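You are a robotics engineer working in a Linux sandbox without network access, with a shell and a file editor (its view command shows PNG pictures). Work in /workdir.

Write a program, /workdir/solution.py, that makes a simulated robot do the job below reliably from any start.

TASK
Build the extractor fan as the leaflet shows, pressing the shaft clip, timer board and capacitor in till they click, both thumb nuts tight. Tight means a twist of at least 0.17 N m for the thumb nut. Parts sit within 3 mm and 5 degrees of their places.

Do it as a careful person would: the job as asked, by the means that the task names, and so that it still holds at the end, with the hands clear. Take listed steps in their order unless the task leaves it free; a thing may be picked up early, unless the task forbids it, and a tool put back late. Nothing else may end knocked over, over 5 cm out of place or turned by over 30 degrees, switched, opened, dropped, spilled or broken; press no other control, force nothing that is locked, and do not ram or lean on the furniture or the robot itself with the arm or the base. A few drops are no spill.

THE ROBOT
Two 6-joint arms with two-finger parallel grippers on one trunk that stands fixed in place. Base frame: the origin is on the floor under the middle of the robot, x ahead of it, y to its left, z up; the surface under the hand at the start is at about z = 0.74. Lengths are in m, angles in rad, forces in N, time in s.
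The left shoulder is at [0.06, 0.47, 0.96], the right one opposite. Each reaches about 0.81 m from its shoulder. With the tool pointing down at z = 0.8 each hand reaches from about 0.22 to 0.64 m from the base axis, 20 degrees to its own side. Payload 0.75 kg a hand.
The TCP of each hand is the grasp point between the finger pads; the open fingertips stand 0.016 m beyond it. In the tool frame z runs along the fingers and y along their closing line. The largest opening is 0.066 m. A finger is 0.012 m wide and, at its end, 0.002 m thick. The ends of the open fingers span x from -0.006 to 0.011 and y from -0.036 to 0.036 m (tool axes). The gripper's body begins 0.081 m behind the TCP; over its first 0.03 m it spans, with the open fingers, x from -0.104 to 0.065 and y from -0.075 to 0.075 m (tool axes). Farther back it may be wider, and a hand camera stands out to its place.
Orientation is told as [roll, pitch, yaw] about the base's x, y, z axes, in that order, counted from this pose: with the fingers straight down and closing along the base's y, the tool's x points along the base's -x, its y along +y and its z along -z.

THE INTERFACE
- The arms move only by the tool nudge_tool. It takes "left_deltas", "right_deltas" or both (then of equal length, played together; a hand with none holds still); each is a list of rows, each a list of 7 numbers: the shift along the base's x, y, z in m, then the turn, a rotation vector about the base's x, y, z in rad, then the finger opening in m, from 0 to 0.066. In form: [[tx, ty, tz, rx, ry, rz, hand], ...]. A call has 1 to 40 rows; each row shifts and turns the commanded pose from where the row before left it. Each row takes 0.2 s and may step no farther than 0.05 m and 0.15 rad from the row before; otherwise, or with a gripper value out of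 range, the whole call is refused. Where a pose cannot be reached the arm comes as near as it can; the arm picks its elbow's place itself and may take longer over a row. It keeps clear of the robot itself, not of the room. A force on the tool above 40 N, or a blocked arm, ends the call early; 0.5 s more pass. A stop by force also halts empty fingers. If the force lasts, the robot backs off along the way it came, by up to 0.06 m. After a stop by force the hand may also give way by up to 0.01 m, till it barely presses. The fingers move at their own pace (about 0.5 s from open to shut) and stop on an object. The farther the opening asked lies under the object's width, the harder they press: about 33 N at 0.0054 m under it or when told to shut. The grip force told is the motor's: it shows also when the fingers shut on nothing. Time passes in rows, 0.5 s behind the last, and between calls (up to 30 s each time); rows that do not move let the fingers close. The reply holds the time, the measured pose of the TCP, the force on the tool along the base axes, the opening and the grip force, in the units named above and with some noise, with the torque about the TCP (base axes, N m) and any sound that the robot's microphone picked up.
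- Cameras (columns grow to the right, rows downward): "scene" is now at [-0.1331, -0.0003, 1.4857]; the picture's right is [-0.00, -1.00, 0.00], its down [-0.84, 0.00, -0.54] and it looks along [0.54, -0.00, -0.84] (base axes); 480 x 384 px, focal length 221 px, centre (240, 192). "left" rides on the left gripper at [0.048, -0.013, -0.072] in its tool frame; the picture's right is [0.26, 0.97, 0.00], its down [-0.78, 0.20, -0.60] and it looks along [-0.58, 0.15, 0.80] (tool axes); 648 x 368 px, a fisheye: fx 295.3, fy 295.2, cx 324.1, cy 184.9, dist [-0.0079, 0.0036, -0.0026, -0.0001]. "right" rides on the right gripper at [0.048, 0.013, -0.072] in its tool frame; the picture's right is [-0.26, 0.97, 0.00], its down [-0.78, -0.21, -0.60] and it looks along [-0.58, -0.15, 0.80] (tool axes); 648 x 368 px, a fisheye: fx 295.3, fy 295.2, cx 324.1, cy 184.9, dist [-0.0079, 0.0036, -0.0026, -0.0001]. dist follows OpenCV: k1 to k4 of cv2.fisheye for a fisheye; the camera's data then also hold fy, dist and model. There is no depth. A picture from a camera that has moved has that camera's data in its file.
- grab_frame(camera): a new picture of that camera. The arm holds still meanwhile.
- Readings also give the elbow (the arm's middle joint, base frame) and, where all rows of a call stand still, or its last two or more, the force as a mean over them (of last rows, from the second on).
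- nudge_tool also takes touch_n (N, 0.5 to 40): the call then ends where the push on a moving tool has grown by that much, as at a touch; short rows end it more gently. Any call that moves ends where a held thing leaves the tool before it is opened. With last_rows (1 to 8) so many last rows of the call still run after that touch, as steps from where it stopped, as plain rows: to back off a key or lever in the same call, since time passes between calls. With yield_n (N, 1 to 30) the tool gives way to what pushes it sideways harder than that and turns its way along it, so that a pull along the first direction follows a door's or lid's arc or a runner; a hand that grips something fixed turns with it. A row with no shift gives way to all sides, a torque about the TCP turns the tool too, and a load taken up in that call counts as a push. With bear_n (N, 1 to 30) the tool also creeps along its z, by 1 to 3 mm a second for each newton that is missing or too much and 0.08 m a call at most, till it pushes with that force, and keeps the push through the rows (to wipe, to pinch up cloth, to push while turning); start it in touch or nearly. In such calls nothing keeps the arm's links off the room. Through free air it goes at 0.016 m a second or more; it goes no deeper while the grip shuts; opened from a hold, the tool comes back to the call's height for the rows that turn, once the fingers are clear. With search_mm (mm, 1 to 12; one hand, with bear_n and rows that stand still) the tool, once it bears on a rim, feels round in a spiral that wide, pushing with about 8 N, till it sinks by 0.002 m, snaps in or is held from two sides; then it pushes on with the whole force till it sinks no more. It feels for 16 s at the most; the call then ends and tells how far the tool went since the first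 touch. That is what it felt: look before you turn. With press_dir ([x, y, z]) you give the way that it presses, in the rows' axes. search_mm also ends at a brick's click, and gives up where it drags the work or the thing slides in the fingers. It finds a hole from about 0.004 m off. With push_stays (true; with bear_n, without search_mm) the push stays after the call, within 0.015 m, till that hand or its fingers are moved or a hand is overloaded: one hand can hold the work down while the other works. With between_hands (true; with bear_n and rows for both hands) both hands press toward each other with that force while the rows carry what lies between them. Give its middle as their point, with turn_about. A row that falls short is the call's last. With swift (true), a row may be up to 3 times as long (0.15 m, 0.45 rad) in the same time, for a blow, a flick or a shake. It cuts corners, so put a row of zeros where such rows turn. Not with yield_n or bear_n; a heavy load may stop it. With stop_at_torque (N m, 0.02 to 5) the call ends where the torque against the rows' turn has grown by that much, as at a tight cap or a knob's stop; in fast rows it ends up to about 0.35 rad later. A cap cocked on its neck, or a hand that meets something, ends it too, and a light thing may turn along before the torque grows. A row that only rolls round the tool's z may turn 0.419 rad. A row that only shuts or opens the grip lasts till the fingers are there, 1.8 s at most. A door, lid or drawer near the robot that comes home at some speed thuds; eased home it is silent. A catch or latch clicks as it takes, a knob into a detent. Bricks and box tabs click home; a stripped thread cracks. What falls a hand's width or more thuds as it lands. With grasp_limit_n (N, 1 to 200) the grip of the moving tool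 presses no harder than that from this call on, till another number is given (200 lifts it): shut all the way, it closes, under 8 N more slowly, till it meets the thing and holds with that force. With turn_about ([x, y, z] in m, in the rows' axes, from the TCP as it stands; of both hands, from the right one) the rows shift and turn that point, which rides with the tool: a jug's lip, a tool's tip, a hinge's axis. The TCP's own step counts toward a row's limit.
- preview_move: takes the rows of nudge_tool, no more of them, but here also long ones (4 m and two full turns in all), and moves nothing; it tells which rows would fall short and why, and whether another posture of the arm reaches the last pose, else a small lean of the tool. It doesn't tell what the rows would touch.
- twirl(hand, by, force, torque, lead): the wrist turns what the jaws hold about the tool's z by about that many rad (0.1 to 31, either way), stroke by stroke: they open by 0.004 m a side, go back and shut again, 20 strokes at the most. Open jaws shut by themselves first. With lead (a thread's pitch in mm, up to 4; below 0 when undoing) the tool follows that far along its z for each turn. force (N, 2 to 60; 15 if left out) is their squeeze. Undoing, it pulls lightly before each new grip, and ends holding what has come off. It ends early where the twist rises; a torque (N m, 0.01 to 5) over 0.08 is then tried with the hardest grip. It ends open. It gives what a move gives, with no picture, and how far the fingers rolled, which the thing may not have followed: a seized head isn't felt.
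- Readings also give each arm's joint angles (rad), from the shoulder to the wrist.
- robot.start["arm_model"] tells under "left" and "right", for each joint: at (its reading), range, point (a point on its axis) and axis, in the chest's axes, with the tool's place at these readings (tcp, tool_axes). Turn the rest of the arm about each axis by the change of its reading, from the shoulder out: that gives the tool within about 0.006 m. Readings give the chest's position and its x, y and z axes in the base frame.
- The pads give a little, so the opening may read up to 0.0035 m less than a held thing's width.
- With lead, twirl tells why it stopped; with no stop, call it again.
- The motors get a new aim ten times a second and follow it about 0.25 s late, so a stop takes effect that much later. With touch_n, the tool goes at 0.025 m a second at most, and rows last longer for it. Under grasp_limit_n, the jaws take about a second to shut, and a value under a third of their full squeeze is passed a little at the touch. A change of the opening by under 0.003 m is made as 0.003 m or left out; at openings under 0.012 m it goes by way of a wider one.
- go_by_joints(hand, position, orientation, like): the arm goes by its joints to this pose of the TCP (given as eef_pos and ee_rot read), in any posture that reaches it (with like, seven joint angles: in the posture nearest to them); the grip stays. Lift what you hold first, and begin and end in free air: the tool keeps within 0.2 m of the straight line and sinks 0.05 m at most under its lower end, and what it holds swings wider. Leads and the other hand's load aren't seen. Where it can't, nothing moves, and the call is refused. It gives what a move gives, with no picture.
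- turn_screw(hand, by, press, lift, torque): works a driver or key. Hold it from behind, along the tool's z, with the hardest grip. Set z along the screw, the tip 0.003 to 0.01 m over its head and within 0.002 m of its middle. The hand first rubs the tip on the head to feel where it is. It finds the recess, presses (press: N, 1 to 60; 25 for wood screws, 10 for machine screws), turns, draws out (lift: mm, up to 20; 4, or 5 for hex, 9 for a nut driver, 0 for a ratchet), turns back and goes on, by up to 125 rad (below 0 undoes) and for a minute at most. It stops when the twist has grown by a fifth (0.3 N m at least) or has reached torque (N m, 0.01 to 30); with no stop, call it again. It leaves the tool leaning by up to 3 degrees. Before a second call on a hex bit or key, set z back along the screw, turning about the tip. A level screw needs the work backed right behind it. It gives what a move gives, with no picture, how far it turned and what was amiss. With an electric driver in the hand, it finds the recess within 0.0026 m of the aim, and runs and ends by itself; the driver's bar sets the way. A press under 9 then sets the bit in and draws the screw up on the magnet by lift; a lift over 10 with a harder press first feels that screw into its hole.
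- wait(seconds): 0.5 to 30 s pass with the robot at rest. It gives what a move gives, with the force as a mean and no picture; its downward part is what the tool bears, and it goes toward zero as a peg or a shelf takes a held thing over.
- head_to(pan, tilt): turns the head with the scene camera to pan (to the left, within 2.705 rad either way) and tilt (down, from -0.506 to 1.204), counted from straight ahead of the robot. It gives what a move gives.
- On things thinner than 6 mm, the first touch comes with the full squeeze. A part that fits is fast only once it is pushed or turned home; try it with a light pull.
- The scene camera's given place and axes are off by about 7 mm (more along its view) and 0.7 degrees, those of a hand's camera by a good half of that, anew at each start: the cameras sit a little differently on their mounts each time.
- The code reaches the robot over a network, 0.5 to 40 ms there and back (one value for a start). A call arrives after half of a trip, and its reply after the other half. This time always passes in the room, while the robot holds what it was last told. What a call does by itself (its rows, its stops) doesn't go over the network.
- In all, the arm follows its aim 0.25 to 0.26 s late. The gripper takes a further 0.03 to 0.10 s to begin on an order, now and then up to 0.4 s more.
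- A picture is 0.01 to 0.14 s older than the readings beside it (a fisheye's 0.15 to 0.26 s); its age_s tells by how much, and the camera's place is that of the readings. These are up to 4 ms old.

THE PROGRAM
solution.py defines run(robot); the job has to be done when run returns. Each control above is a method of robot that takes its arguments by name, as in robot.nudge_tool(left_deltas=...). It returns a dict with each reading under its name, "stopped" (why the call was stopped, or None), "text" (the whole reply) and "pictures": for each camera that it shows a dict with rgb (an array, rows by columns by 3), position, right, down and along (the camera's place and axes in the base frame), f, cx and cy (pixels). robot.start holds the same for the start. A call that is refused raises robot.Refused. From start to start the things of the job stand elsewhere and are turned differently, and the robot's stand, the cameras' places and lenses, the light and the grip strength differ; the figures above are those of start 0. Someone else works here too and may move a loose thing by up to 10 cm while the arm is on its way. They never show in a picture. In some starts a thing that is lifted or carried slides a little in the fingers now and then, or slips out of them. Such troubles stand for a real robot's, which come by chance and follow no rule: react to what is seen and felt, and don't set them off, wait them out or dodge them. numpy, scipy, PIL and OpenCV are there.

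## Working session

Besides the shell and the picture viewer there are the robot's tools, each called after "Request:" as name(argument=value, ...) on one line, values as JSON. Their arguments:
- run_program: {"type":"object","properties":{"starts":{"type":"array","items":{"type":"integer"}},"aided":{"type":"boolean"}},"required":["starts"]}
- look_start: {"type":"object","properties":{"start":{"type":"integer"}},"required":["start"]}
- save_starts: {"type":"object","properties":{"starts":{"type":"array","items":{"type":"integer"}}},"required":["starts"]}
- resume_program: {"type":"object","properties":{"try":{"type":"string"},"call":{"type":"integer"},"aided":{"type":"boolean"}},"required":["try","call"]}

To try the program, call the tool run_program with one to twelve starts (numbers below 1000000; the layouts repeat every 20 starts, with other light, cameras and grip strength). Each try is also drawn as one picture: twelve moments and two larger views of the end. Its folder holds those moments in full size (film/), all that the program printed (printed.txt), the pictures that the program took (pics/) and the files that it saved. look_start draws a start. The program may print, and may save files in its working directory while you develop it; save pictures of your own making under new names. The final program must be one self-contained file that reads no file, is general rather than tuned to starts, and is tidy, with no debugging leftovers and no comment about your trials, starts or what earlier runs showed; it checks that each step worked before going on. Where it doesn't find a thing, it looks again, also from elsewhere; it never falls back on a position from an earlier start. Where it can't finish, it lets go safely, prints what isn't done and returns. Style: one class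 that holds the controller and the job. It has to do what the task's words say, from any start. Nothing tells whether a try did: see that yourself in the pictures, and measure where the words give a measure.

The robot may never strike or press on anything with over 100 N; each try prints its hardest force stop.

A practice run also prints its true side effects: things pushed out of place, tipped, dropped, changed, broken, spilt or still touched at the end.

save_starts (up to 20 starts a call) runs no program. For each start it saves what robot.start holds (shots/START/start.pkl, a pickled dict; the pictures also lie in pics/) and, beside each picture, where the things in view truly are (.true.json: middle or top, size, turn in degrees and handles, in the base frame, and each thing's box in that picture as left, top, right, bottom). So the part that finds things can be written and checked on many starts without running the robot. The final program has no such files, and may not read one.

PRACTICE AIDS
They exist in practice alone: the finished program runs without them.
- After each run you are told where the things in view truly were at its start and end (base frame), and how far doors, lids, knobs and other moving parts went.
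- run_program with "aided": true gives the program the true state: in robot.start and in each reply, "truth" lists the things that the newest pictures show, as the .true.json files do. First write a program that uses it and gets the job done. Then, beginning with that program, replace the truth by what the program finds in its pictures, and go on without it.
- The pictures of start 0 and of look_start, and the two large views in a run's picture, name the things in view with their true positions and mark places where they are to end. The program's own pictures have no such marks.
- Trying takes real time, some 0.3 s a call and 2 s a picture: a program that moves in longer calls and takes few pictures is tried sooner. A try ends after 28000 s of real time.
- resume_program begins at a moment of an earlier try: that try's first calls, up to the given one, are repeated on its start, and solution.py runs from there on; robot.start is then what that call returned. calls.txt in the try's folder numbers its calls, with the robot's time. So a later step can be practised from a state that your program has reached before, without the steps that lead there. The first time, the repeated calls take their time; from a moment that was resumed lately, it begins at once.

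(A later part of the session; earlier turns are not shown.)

```bash
cd /workdir && cat src/f_job.py && cat src/cc_parts.py
```

```text
    # ------------------------------------------------------------ the job

    def place_housing(self):
        """Brings the housing to where the hands get at all its seats."""
        for _ in range(3):
            stand, in_way = self.choose_stand()
            if stand is self.where["housing"]:
                return
            for name in in_way:
                self.put_aside(name, stand, SHAPES["housing"]["solids"])
            self.set_down(self.bring("housing", stand, False), stand)
            self.housing_moves += 1
            for hand in HANDS:
                self.study_housing(hand, SIDES[:5])
            if not any(s["stand"] == self.housing_moves for s in self.sightings):
                raise self.Lost("housing")
            self.weed_sightings()
            if np.isfinite(self.judge_stand(self.where["housing"])[0]):
                return
        raise self.Failed("the housing could not be brought within reach")

    def preview_seat(self, hand, grip):
        """Measures the housing from where the hand will be with the cover, which then hides it."""
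        tool = self.options(hand, "cover", self.seat("cover"), self.maps("cover"), [grip], 8.0)[1][0]
        if not self.spot_housing(self.look_from(hand, within_reach(hand, raised(tool, 45))), (4, 4, 1, 0.3, 0.3, 2)):
            raise self.Lost("housing")

    def insert(self, hand, name):
        """Lowers the held part into its seat, feeling round if it lands on the edge; gives the tool's pose there."""
        point, entry, inside, _ = SEATS[name]
        turn = inv(self.seat(name)) @ self.posed(hand, self.seat(name))

        def target(height, shift=np.zeros(3)):
            return pose(shift + (0, 0, height)) @ self.seat(name) @ turn @ inv(self.held[hand][1])

        def align(sigma, shift):
            view = self.look(hand)
            self.check_hold(hand, view)
            if name != "cover" and not self.spot_housing(view, sigma):
                raise self.Lost("housing")
            self.settle(hand, target(entry + 12, shift), 1.0, 2)
            for slack in (0.4, 1.0, 1.8):
                if self.settle(hand, target(entry + 4, shift), slack, 5, self.held[hand][1][:3, 3]):
                    break

        self.travel(hand, within_reach(hand, target(max(entry + 24, 76 - point[2]))))
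        align((4, 4, 1, 0.3, 0.3, 2), PECKS[0])
        self.clicked = False
        for shift in PECKS:
            align((1, 1, 0.5, 0.2, 0.2, 0.5), shift)
            if norm((self.tool(hand) - target(0, shift))[:2, 3]) > 3:
                raise self.Failed(f"the hand does not get over the seat of the {name}")
            gap = self.lower(hand, target(-2, shift)) - 2
            if gap > inside - 0.5:
                gap = self.bear(hand, target(0, shift), 10)
            self.note("inserted", name, shift, gap)
            if gap < inside or self.clicked:
                return target(0, shift)
            self.move(hand, target(entry + 8, shift), 2)
        raise self.Failed(f"the {name} does not go into its seat")

    def hover(self, name, ways):
        """Brings a hand over the best of these ways to touch a fitted part; gives that hand and the tool's pose."""
        costs = self.rate_touches(self.where["housing"], margins(self.heights(name) - LEEWAY), ways)
        if not np.isfinite(np.min(costs)):
            raise self.Failed(f"no hand gets at the {name} to press it in")
        side, way = divmod(np.argmin(costs), len(ways))
        hand, (tool, opening, _) = HANDS[side], ways[way]
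        above = within_reach(hand, raised(self.where["housing"] @ tool, max(30, 105 - tool[2, 3])))
        if not self.spot_housing(self.look_from(hand, above), (4, 4, 1, 0.3, 0.3, 3)):
            raise self.Lost("housing")
        self.grip(hand, opening, 200)
        return hand, self.where["housing"] @ tool

    def look_back(self, hand):
        """Lifts the empty hand clear of the fan, opens it and takes a picture."""
        tool = self.tool(hand)
        if tool[2, 3] < TABLE + 105:
            self.move(hand, within_reach(hand, raised(tool, TABLE + 110 - tool[2, 3])), 10)
        self.grip(hand, OPEN)
        return self.look(hand)

    def level_mount(self, hand):
        """Presses the mount down by its wall, where it stands highest, till it is level; gives the last hand used."""
        for _ in range(5):
            view = self.look_back(hand)
            self.spot_housing(view, (3, 3, 1, 0.3, 0.3, 2))
            found = self.match(view, "mount", self.seat("mount"), (1, 1, 1.5, 5, 5, 1))
            error = inv(self.seat("mount")) @ found["place"]
            self.note("level", "mount", found)
            if found["match"] < 0.35 or (tilt_of(error) < 0.026 and error[2, 3] < 1):
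                break
            hand, tool = self.hover("mount", levellers(np.arctan2(-error[1, 2], -error[0, 2])))
            self.move(hand, raised(tool, 30), 12)
            if self.settle(hand, raised(tool, 16), 0.6, 4) or self.settle(hand, raised(tool, 16), 2.0, 4):
                self.move(hand, raised(tool, 3.5), 4)
                self.settle(hand, raised(tool, 3.5), 0.8, 2)
                self.grip(hand, 0, HANDLING["mount"][2])
                self.bear(hand, tool, SEATS["mount"][3])
                self.note("tamped", "mount", self.gap(hand, tool), self.width(hand))
            self.let_go(hand)
        return hand

    def tamp(self, name):
        """Presses on a part with the fingertips till it clicks."""
        hand, tool = self.hover(name, tampers(name))
        self.settle(hand, raised(tool, 9), 0.5)
        self.lower(hand, raised(tool, -2), 4, 3)
        self.bear(hand, tool, 31)
        self.note("tamped", name, self.gap(hand, tool), self.clicked)
        self.let_go(hand)

    def is_seated(self, hand, name):
        """Looks at a part that has been let go, from elsewhere too if need be; tells whether it is in its seat."""
        place, height = self.where[name], SEATS[name][1] if name in CLICKING else 4
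        doubt, in_place = 1 + abs(place[2, 3] - self.seat(name)[2, 3]) / 2, False
        for turn in (None, 0.0, 1.2, -1.2):
            tool = None if turn is None else self.vantage(hand, place[:3, 3], turn, 0, 170)
            view = self.look_back(hand) if tool is None else self.look_from(hand, tool)
            in_place |= self.spot_housing(view, (3, 3, 1, 0.3, 0.3, 2))
            self.where[name] = min(self.where[name], place, key=lambda p: norm((p - self.seat(name))[:3, 3]))
            if self.spot(view, name, (1.5, 1.5, doubt, 1.5, 1.5, 1.5), 0.3):
                error = inv(self.seat(name)) @ self.where[name]
                self.note("seated", name, error[:3, 3], np.degrees(tilt_of(error)))
                if norm(error[:2, 3]) < 4 and -4 < error[2, 3] < height and tilt_of(error) < 0.12:
                    return True
        if not in_place:
            raise self.Lost("housing")
        return False

    def put_in(self, name):
        """Fetches a part, puts it into its seat and presses on it; gives the hand that did it."""
        hand = next((h for h in HANDS if self.held[h]), None) or self.bring(name, self.seat(name), True)
        tool = self.insert(hand, name)
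        if self.bear(hand, tool, SEATS[name][3]) > 2.5 and name not in ("mount", *NUTS):
            self.bear(hand, tool, 26)
        self.note("pressed", name, self.gap(hand, tool), self.clicked)
        self.release(hand)
        self.fitted.append(name)
        return self.level_mount(hand) if name == "mount" else hand

    def install(self, name):
        """Fits a part, and fits it anew if it does not sit right or does not click when it should."""
        for _ in range(3):
            hand = nearest_hand(self.where[name][:3, 3]) if name in self.fitted else self.put_in(name)
            done = self.is_seated(hand, name)
            if name in CLICKING:
                for _ in range(2):
                    if done and not self.clicked:
                        self.tamp(name)
                done = self.clicked
            if done:
                return
            self.note("NOT SEATED", name)
            if not self.turned.get(name):
                self.fitted.remove(name)
            if name in MARKS:
                self.orient([], name)
        raise self.Failed(f"the {name} does not click" if name in CLICKING else f"the {name} is not in its seat")

    def brace(self, name):
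        """Lets one hand hold the fan by the other stud; gives the hand that is to turn this nut."""
        costs = self.brace_costs(name, self.where["housing"], self.maps(*NUTS))
        tools = self.where["housing"] @ braces(name)
        if not np.isfinite(costs.min()):
            raise self.Failed(f"the hands don't get at {name} together")
        side, way = divmod(costs.argmin(), len(tools))
        hand = HANDS[1 - side]
        view = self.look_from(hand, within_reach(hand, raised(tools[way], 30)))
        if not self.spot_housing(view, (4, 4, 3, 0.3, 0.3, 2)):
            raise self.Lost("housing")
        tool = self.where["housing"] @ braces(name)[way]
        self.opening[hand] = 38.0
        self.settle(hand, raised(tool, 15), 0.8, 4)
        self.settle(hand, tool, 0.8, 4)
        self.grip(hand, 0, 200)
        self.note("brace", hand, costs.min(), lean_of(tool), self.width(hand), self.tool(hand)[:3, 3] - tool[:3, 3])
        self.press(hand, self.tool(hand), 9)
        return OTHER[hand]

    def roll(self, hand, point, start, end, learn=False):
        """Rolls the upright tool about a point from one spin to another; tells whether nothing stopped it."""
        spins = np.linspace(start, end, 2 + int(abs(end - start) / 0.14))[1:]
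        return self.drive(hand, self.course(hand, [upright(hand, point, spin) for spin in spins]), learn=learn)

    def sight_nut(self, hand, name):
        """Looks at the cover from above a nut; gives the point at which the tool takes the nut."""
        point = apply(self.where["housing"], SEATS[name][0])
        inward = self.where["housing"][:2, 3] - point[:2]
        spin = np.clip(wrap(np.arctan2(inward[1], inward[0]) - bearing(hand, point)), -STROKE, STROKE)
        self.opening[hand] = OPEN
        self.travel(hand, upright(hand, point + 55 * UP, spin))
        if not self.spot_housing(self.look(hand), (4, 4, 3, 0.3, 0.3, 1.5)):
            raise self.Lost("housing")
        self.opening[hand] = ROUND_NUT
        self.roll(hand, point + 45 * UP, spin, STROKE + 0.5, True)
        return apply(self.where["housing"], SEATS[name][0]) + 17 * UP

    def stroke(self, hand, name, point, idle):
        """Turns a nut till the wrist is at its end, or is drawn aside; tells whether the nut held the fingers back."""
        spin, twists, peak = STROKE, self.twists[name], 0.0
        while spin > 0.01 - STROKE:
            step = min(0.15 if max(twists) > 0.13 else 0.3 if self.turned[name] > RUN_DOWN else 1.1, spin + STROKE)
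            if not self.roll(hand, point, spin, spin - step):
                return True
            spin, self.turned[name] = spin - step, self.turned[name] + step
            twist, drift = self.reading[hand + "_torque"][2] - idle, norm((self.tool(hand)[:3, 3] - point)[:2])
            if self.turned[name] > RUN_DOWN:
                twists.append(twist)
            peak = max(peak, twist)
            self.note("turn", name, self.turned[name], spin, twist, self.width(hand), self.tool(hand)[:3, 3] - point, self.reading[OTHER[hand] + "_mean force"], self.reading[hand + "_mean force"])
            if peak > TIGHT or peak > max(twist + 0.06, 0.16) or drift > (3.5 if peak > 0.16 else 5):
                break
        return peak > 0.16

    def is_tight(self, name):
        """Whether a nut has taken the full twist once, or nearly that three times."""
        return max(self.twists[name]) > TIGHT or sum(twist > SNUG for twist in self.twists[name]) > 2

    def screw(self, hand, name):
        """Turns a nut till it is tight or the fingers keep slipping; takes it higher up if they rub on the cover."""
        point = middle = self.sight_nut(hand, name)
        self.roll(hand, point + 18 * UP, STROKE + 0.5, STROKE)
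        idle, slips = np.mean([self.call("wait", seconds=0.5)[hand + "_torque"][2] for _ in range(8)]), 0
        while self.turned[name] < 70 and slips < 4:
            self.settle(hand, upright(hand, middle, STROKE), 0.6, 4)
            if self.grip(hand, 0, 200) < 19:
                self.note("slipped", self.width(hand))
                return
            if self.stroke(hand, name, point, idle):
                slips += 1
                if self.turned[name] < RUN_DOWN:
                    point, middle = point + 1.5 * UP, middle + 1.5 * UP
            else:
                middle = np.r_[(apply(self.tool(hand), (0, 0, 8)) + middle)[:2] / 2, point[2]]
            if self.is_tight(name):
                return
            self.grip(hand, ROUND_NUT)
            self.move(hand, raised(self.tool(hand), 9), 3)
            self.roll(hand, middle + 9 * UP, wrap(heading_of(self.tool(hand)) - bearing(hand, point)), STROKE, True)

    def fasten(self, name):
        """Puts a thumb nut on its stud and screws it tight while the other hand holds the fan."""
        for _ in range(4):
            self.install(name)
            hand = self.brace(name)
            try:
                self.screw(hand, name)
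            finally:
                for each in (hand, OTHER[hand]):
                    self.let_go(each, 14)
                self.where[name] = self.seat(name)
            self.note("tightened", name, np.array(self.twists[name][-4:]), max(self.twists[name]))
            if self.is_tight(name):
                return

    def check_nuts(self):
        for name in NUTS:
            if not self.is_tight(name):
                raise self.Failed(f"{name} took a twist of only {max(self.twists[name]):.2f} N m")

    def persist(self, step, *arguments):
        """Does a step; looks for whatever goes astray in it and tries again."""
        for _ in range(14):
            try:
                return step(*arguments)
            except self.Lost as lost:
                self.note("LOST", lost.args[0])
                self.find_again(lost.args[0])
        raise self.Failed("things keep going astray")

    def withdraw(self):
        """Puts down what is still held and takes both hands away."""
        for hand in HANDS:
            try:
                if self.held[hand]:
                    self.put_back(hand)
                elif not self.opening[hand]:
                    self.let_go(hand)
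                self.park(hand)
            except Exception as reason:
                print(f"The {hand} hand could not withdraw: {reason}")

    def build(self):
        """Does the leaflet's steps in their order; after one that fails it only lets go and tells what is left."""
        steps = [("finding the parts", self.find_parts), ("placing the housing", self.place_housing),
                 *[(f"fitting the {name}", self.fasten if name in NUTS else self.install, name) for name in SEATS],
                 ("getting both nuts tight", self.check_nuts)]
        for number, (_, *step) in enumerate(steps):
            try:
                self.persist(*step)
            except Exception as reason:
                self.note("STOP", __import__("traceback").format_exc())
                print(f"Stopped: {reason}. Not done: {', '.join(label for label, *_ in steps[number:])}.")
                break
        else:
            print("The fan is built.")
        self.withdraw()


# ---------------------------------------------------------------- how the parts are held and where they go
# Per part: the width between the fingers, the height of the fingertips on it, the squeeze (N), and in how many
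# turns about its axis it is the same.
HANDLING = {"housing": (4, 40, 200, 1), "mount": (4, 10, 15, 24), "flap": (3, 51, 200, 1), "motor": (6, 25, 200, 24),
            "impeller": (16, 5, 200, 24), "clip": (15, 2.5, 200, 24), "capacitor": (25, 36, 200, 24),
            "board": (1.6, 43, 200, 1), "ring": (52, 4.5, 20, 24), "filter": (58, 4, 20, 24),
            "cover": (34.5, 28.5, 200, 2), "nut": (24, 3, 200, 24)}
# Per part, in the leaflet's order: where it sits in the housing, how far above that it may first meet its seat, below
# which height it has surely entered, and how hard it is pressed in (N).
SEATS = {"mount": ((*AXIS, 4), 8, 4.5, 10), "flap": ((-48.9, 64.1, 4), 51, 42, 8),
         "motor": ((*AXIS, 4), 18, 14, 18), "impeller": ((*AXIS, 26), 24, 20, 12),
         "clip": ((*AXIS, 41), 9, 5.5, 20), "board": ((60, -34, 6), 17, 10.5, 20),
         "capacitor": ((*SOCKET, 4), 17, 13.5, 20), "ring": ((*AXIS, 50.3), 6, 2.5, 5),
         "filter": ((*AXIS, 53), 12, 8, 5), "cover": ((0, 0, 46), 15, 11, 6),
         "nut 1": ((*STUDS[0], 77.3), 7, 3.5, 3), "nut 2": ((*STUDS[1], 77.3), 7, 3.5, 3)}
# For parts that can lie on their side or stand on their head: the radius and the height of what they roll on.
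ROLLING = {"capacitor": (12.5, 54), "clip": (7.4, 11.7), "nut": (12, 14), "mount": (23, 17.3), "motor": (18, 20.4)}
CLICKING = ("clip", "board", "capacitor")
STANDING = ("flap", "board")
NUTS = ("nut 1", "nut 2")
# Per part, in the order in which they are looked for: its colour against the table's (warmth, greenness,
# brightness), a radius that it fills, one that it leaves free, and the height at which that holds.
LOOKS = {"housing": ((-0.53, -0.04, 0.4), 70, 125, 30), "cover": ((-0.53, -0.04, 0.6), 72, 122, 22),
         "board": ((-0.5, 0.23, 0), 10, 32, 50), "flap": ((0.35, 0.16, 0.15), 10, 32, 45),
         "ring": ((-0.6, -0.05, 0.3), 50, 57, 3), "impeller": ((-1.2, -0.03, 0.1), 34, 44, 12),
         "filter": ((-0.55, -0.04, 0.5), 25, 33, 12), "capacitor": ((-0.55, -0.05, 0.65), 15, 33, 15),
         "mount": ((-0.4, -0.05, -0.55), 23, 29, 10), "clip": ((0.4, -0.42, 0), 6, 12, 7),
         "nut": ((-0.55, -0.04, 0.6), 10, 17, 10), "motor": ((-0.42, -0.05, 0.3), 17, 24, 16)}
PARTS = (*list(LOOKS)[:-2], *NUTS, "motor")
# For parts whose outline is the same both ways round: the half turn, points on the marked face, its normal, and
# weights (of the three tints, of how much the face looks up, and of 1) whose sum is positive for the marked face.
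MARKS = {"capacitor": (pose((0, 0, 54), (np.pi, 0, 0)), circle(5, 54, count=8), UP, (0, 0, -3, 3, -2.25)),
         "board": (pose(turn=(0, 0, np.pi)), corners((1,), (-16, -12, -8, 8, 12, 16), (21, 25, 29)), (1, 0, 0),
                   (0, -5, 0, 0, 1.5))}
# How far a part may lie from where it was taken (mm and degrees along and about the tool's axes), and after a slide.
PLAY = {"housing": (3, 1, 2, 2, 4, 4), "cover": (0.8, 0.6, 1, 1, 1.5, 1.5), "mount": (1, 0.6, 1, 1.5, 2, 1.5)}
FIRM, SLIDE = (0.6, 0.5, 0.9, 0.5, 1, 0.5), (2.5, 0, 5, 0, 4, 0)
RELAY_COST, LEEWAY = 1.5, 3.0
# The nuts: twists (N m), the wrist's roll to either side and the turn before which none can be home (rad), then the
# thread's pitch and length and the fingers' opening round a nut.
TIGHT, SNUG, STROKE, RUN_DOWN, PITCH, THREAD, ROUND_NUT = 0.28, 0.215, 2.2, 34.0, 0.8, 5.0, 42.0
PECKS = np.vstack([np.zeros((2, 3)), circle(1.0, count=5), circle(2.0, count=8)])
DRIFTS = [pose(shift, (0, 0, turn)) for shift, turn in zip(circle(10, count=4), (0.12, -0.12, -0.12, 0.12))]
LEANS = (0, 0.2, 0.4, 0.6, 0.75, 0.9)
SURVEY = ((290, 100, -0.3), (440, 170, -0.2), (540, 280, 0.15), (440, 380, -0.3), (440, 560, -0.3), (290, 500, -0.3))
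SIDES = ((0, 0.1), (0, 0.5), (0.7, 0.45), (0.9, 0), (1.9, 0), (-0.7, 0.45), (-0.9, 0), (-1.9, 0))
PLATFORM = [box((0, 192), (-620, 620), (0, 108))]
LEAFLET = [box((x, x + 20), (-700, 500), (0, 2 * (x - 750))) for x in range(770, 900, 20)]


def kind_of(name):
    return name.split()[0]


@cache
def footprint(name):
    """Points on a part's outside, close enough together to check it against the map."""
    points = np.vstack([corner for _, corner in SHAPES[kind_of(name)]["solids"]])
    low, high = points.min(0), points.max(0)
    grid = corners(*[np.linspace(a, b, int((b - a) / 10) + 2) for a, b in zip(low[:2], high[:2])], (low[2], high[2]))
    if name != "holder" and HANDLING[kind_of(name)][3] > 2:
        grid = np.vstack([grid[norm(grid[:, :2], axis=1) < high[0]], circle(high[0], low[2], count=24),
                          circle(high[0], high[2], count=24)])
    return grid


def pinch(tips, heading, lean, ahead=2.0):
    """The tool pose that has the pads round an upright line, with the fingertips reaching down to this point of it."""
    return tool_at(tips + (7 * np.cos(lean) + 5.5 * abs(np.sin(lean))) * UP, heading, lean) @ pose((-ahead, 0, -9))


@cache
def grasps(name):
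    """The ways to hold a part: the tool's pose in the part's frame, the width between the fingers and a cost."""
    kind = kind_of(name)
    width, tips = HANDLING[kind][:2]

    def grasp(x, y, heading, lean, cost=0.0):
        return pinch((x, y, tips), heading, lean, 0 if kind == "nut" else 2), width, cost

    if kind == "housing":
        return [grasp(AXIS[0] + 54 * np.cos(a), 54 * np.sin(a), a + side, lean, 1.5 * a * a)
                for a in np.linspace(-0.9, 0.9, 7) for side in (-np.pi / 2, np.pi / 2) for lean in LEANS[:5]]
    if kind in STANDING:
        along = 0 if kind == "flap" else np.pi / 2
        return [grasp(0, 0, along + flip, lean) for flip in (0, np.pi) for lean in (-0.4, -0.2, *LEANS[:5])]
    if kind == "mount":
        return [grasp(0, 21, 0, lean) for lean in LEANS]
    if kind == "cover":
        return [grasp(0, 0, heading, lean) for heading in np.arange(12) * np.pi / 12 for lean in (*LEANS, 1.0)]
    return [grasp(0, 0, 0, lean) for lean in LEANS[:1 if kind == "capacitor" else None]]


@cache
def slants(name):
    """More ways to hold a part that is not upright: at slopes that serve to turn it up, and askew to reach far."""
    radius, height = ROLLING[kind_of(name)]

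    def grasp(z, slope, depth, skew=0.0):
        return pose((0, 0, z), (skew, 0, 0)) @ tool_at((0, 0, 0), 0, np.radians(slope)) @ pose((-2, 0, depth - TIP))

    if name != "capacitor":
        return [(grasp(height / 2 + max(8.5 - height / 2, 0) * np.sign(90 - slope), side * slope, 3.5), 2 * radius, 0.0)
                for slope in (38, 52, 70, 90, 110, 128, 142, 170) for side in (-1, 1)]
    return [*[(grasp(z, side * slope, 6), 2 * radius, abs(z - 30) / 40)
              for z in (30, 14, 44) for slope in (38, 45, 55, 70, 90, 110, 125, 135, 142) for side in (-1, 1)],
            *[(pose(turn=(0, 0, turn)) @ grasp(27, 0, depth, side * np.pi / 2), height, 2.5 - depth / 3)
              for turn in (0, np.pi / 24) for side in (-1, 1) for depth in (6, 0)],
            *[(grasp(z, slope, depth, side * skew), height, cost) for slope in (-142, -38, 38, 142) for side in (-1, 1)
              for z, depth, skew, cost in ((27, 3, 1.1, 3.0), (13, 6, 0.4, 4.0), (41, 6, 0.4, 4.0))]]


def tampers(name):
    """The ways to press on a fitted part with the shut fingertips, as grasps of the housing."""
    top = np.add(SEATS[name][0], footprint(name)[:, 2].max() * UP)
    headings = (0, np.pi) if name == "board" else np.arange(12) * np.pi / 6
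    return [(tool_at(top, heading, lean) @ pose((-2, 0, -TIP)), 0.0, 0.0) for heading in headings for lean in (0, 0.2)]


def levellers(angle):
    """The ways to take the wall of the fitted mount at about this angle, as grasps of the housing."""
    return [(pinch((AXIS[0] + 20.5 * np.cos(a), 20.5 * np.sin(a), 14), a + side, lean), 12.5, 3 * abs(a - angle))
            for a in angle + np.linspace(-1.5, 1.5, 11) for side in (-np.pi / 2, np.pi / 2) for lean in LEANS[:3]]


@cache
def braces(name):
    """Tool poses in the housing's frame that hold the other stud, out of the way of a hand that turns this nut."""
    x, y, _ = SEATS[name][0]
    tools = [pinch((-x, -y, 75.3), heading, lean)
             for heading in np.arange(24) * np.pi / 12 for lean in (0.2, 0.4, 0.6, 0.75)]
    return np.array([tool for tool in tools if norm(apply(tool, HAND_SKIN)[:, :2] - (x, y), axis=1).min() > 132])


def equivalents(name, place):
    count = HANDLING[kind_of(name)][3]
    return np.array([place @ pose(turn=(0, 0, 2 * np.pi * i / count)) for i in range(count)])


def rests(name, x, y, tipped):
    """The ways in which a part can be at a spot on the table; the flap and the board stand in their holder."""
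    turns = np.arange(12) * np.pi / 6
    if tipped:
        radius, height = ROLLING[kind_of(name)]
        lying = pose((0, 0, radius), (0, np.pi / 2, 0)) @ pose((0, 0, -height / 2))
        upset = [flat(x, y) @ pose((0, 0, height), (np.pi, 0, 0))] if name in ("clip", *NUTS) else []
        return [flat(x, y), *[flat(x, y, yaw) @ lying for yaw in turns], *upset]
    if name in STANDING:
        return [flat(x, y, yaw, TABLE + 10) for yaw in turns[:6]]
    return [flat(x, y, yaw) for yaw in turns[:{"cover": 6, "housing": 12}.get(name, 1)]]
```

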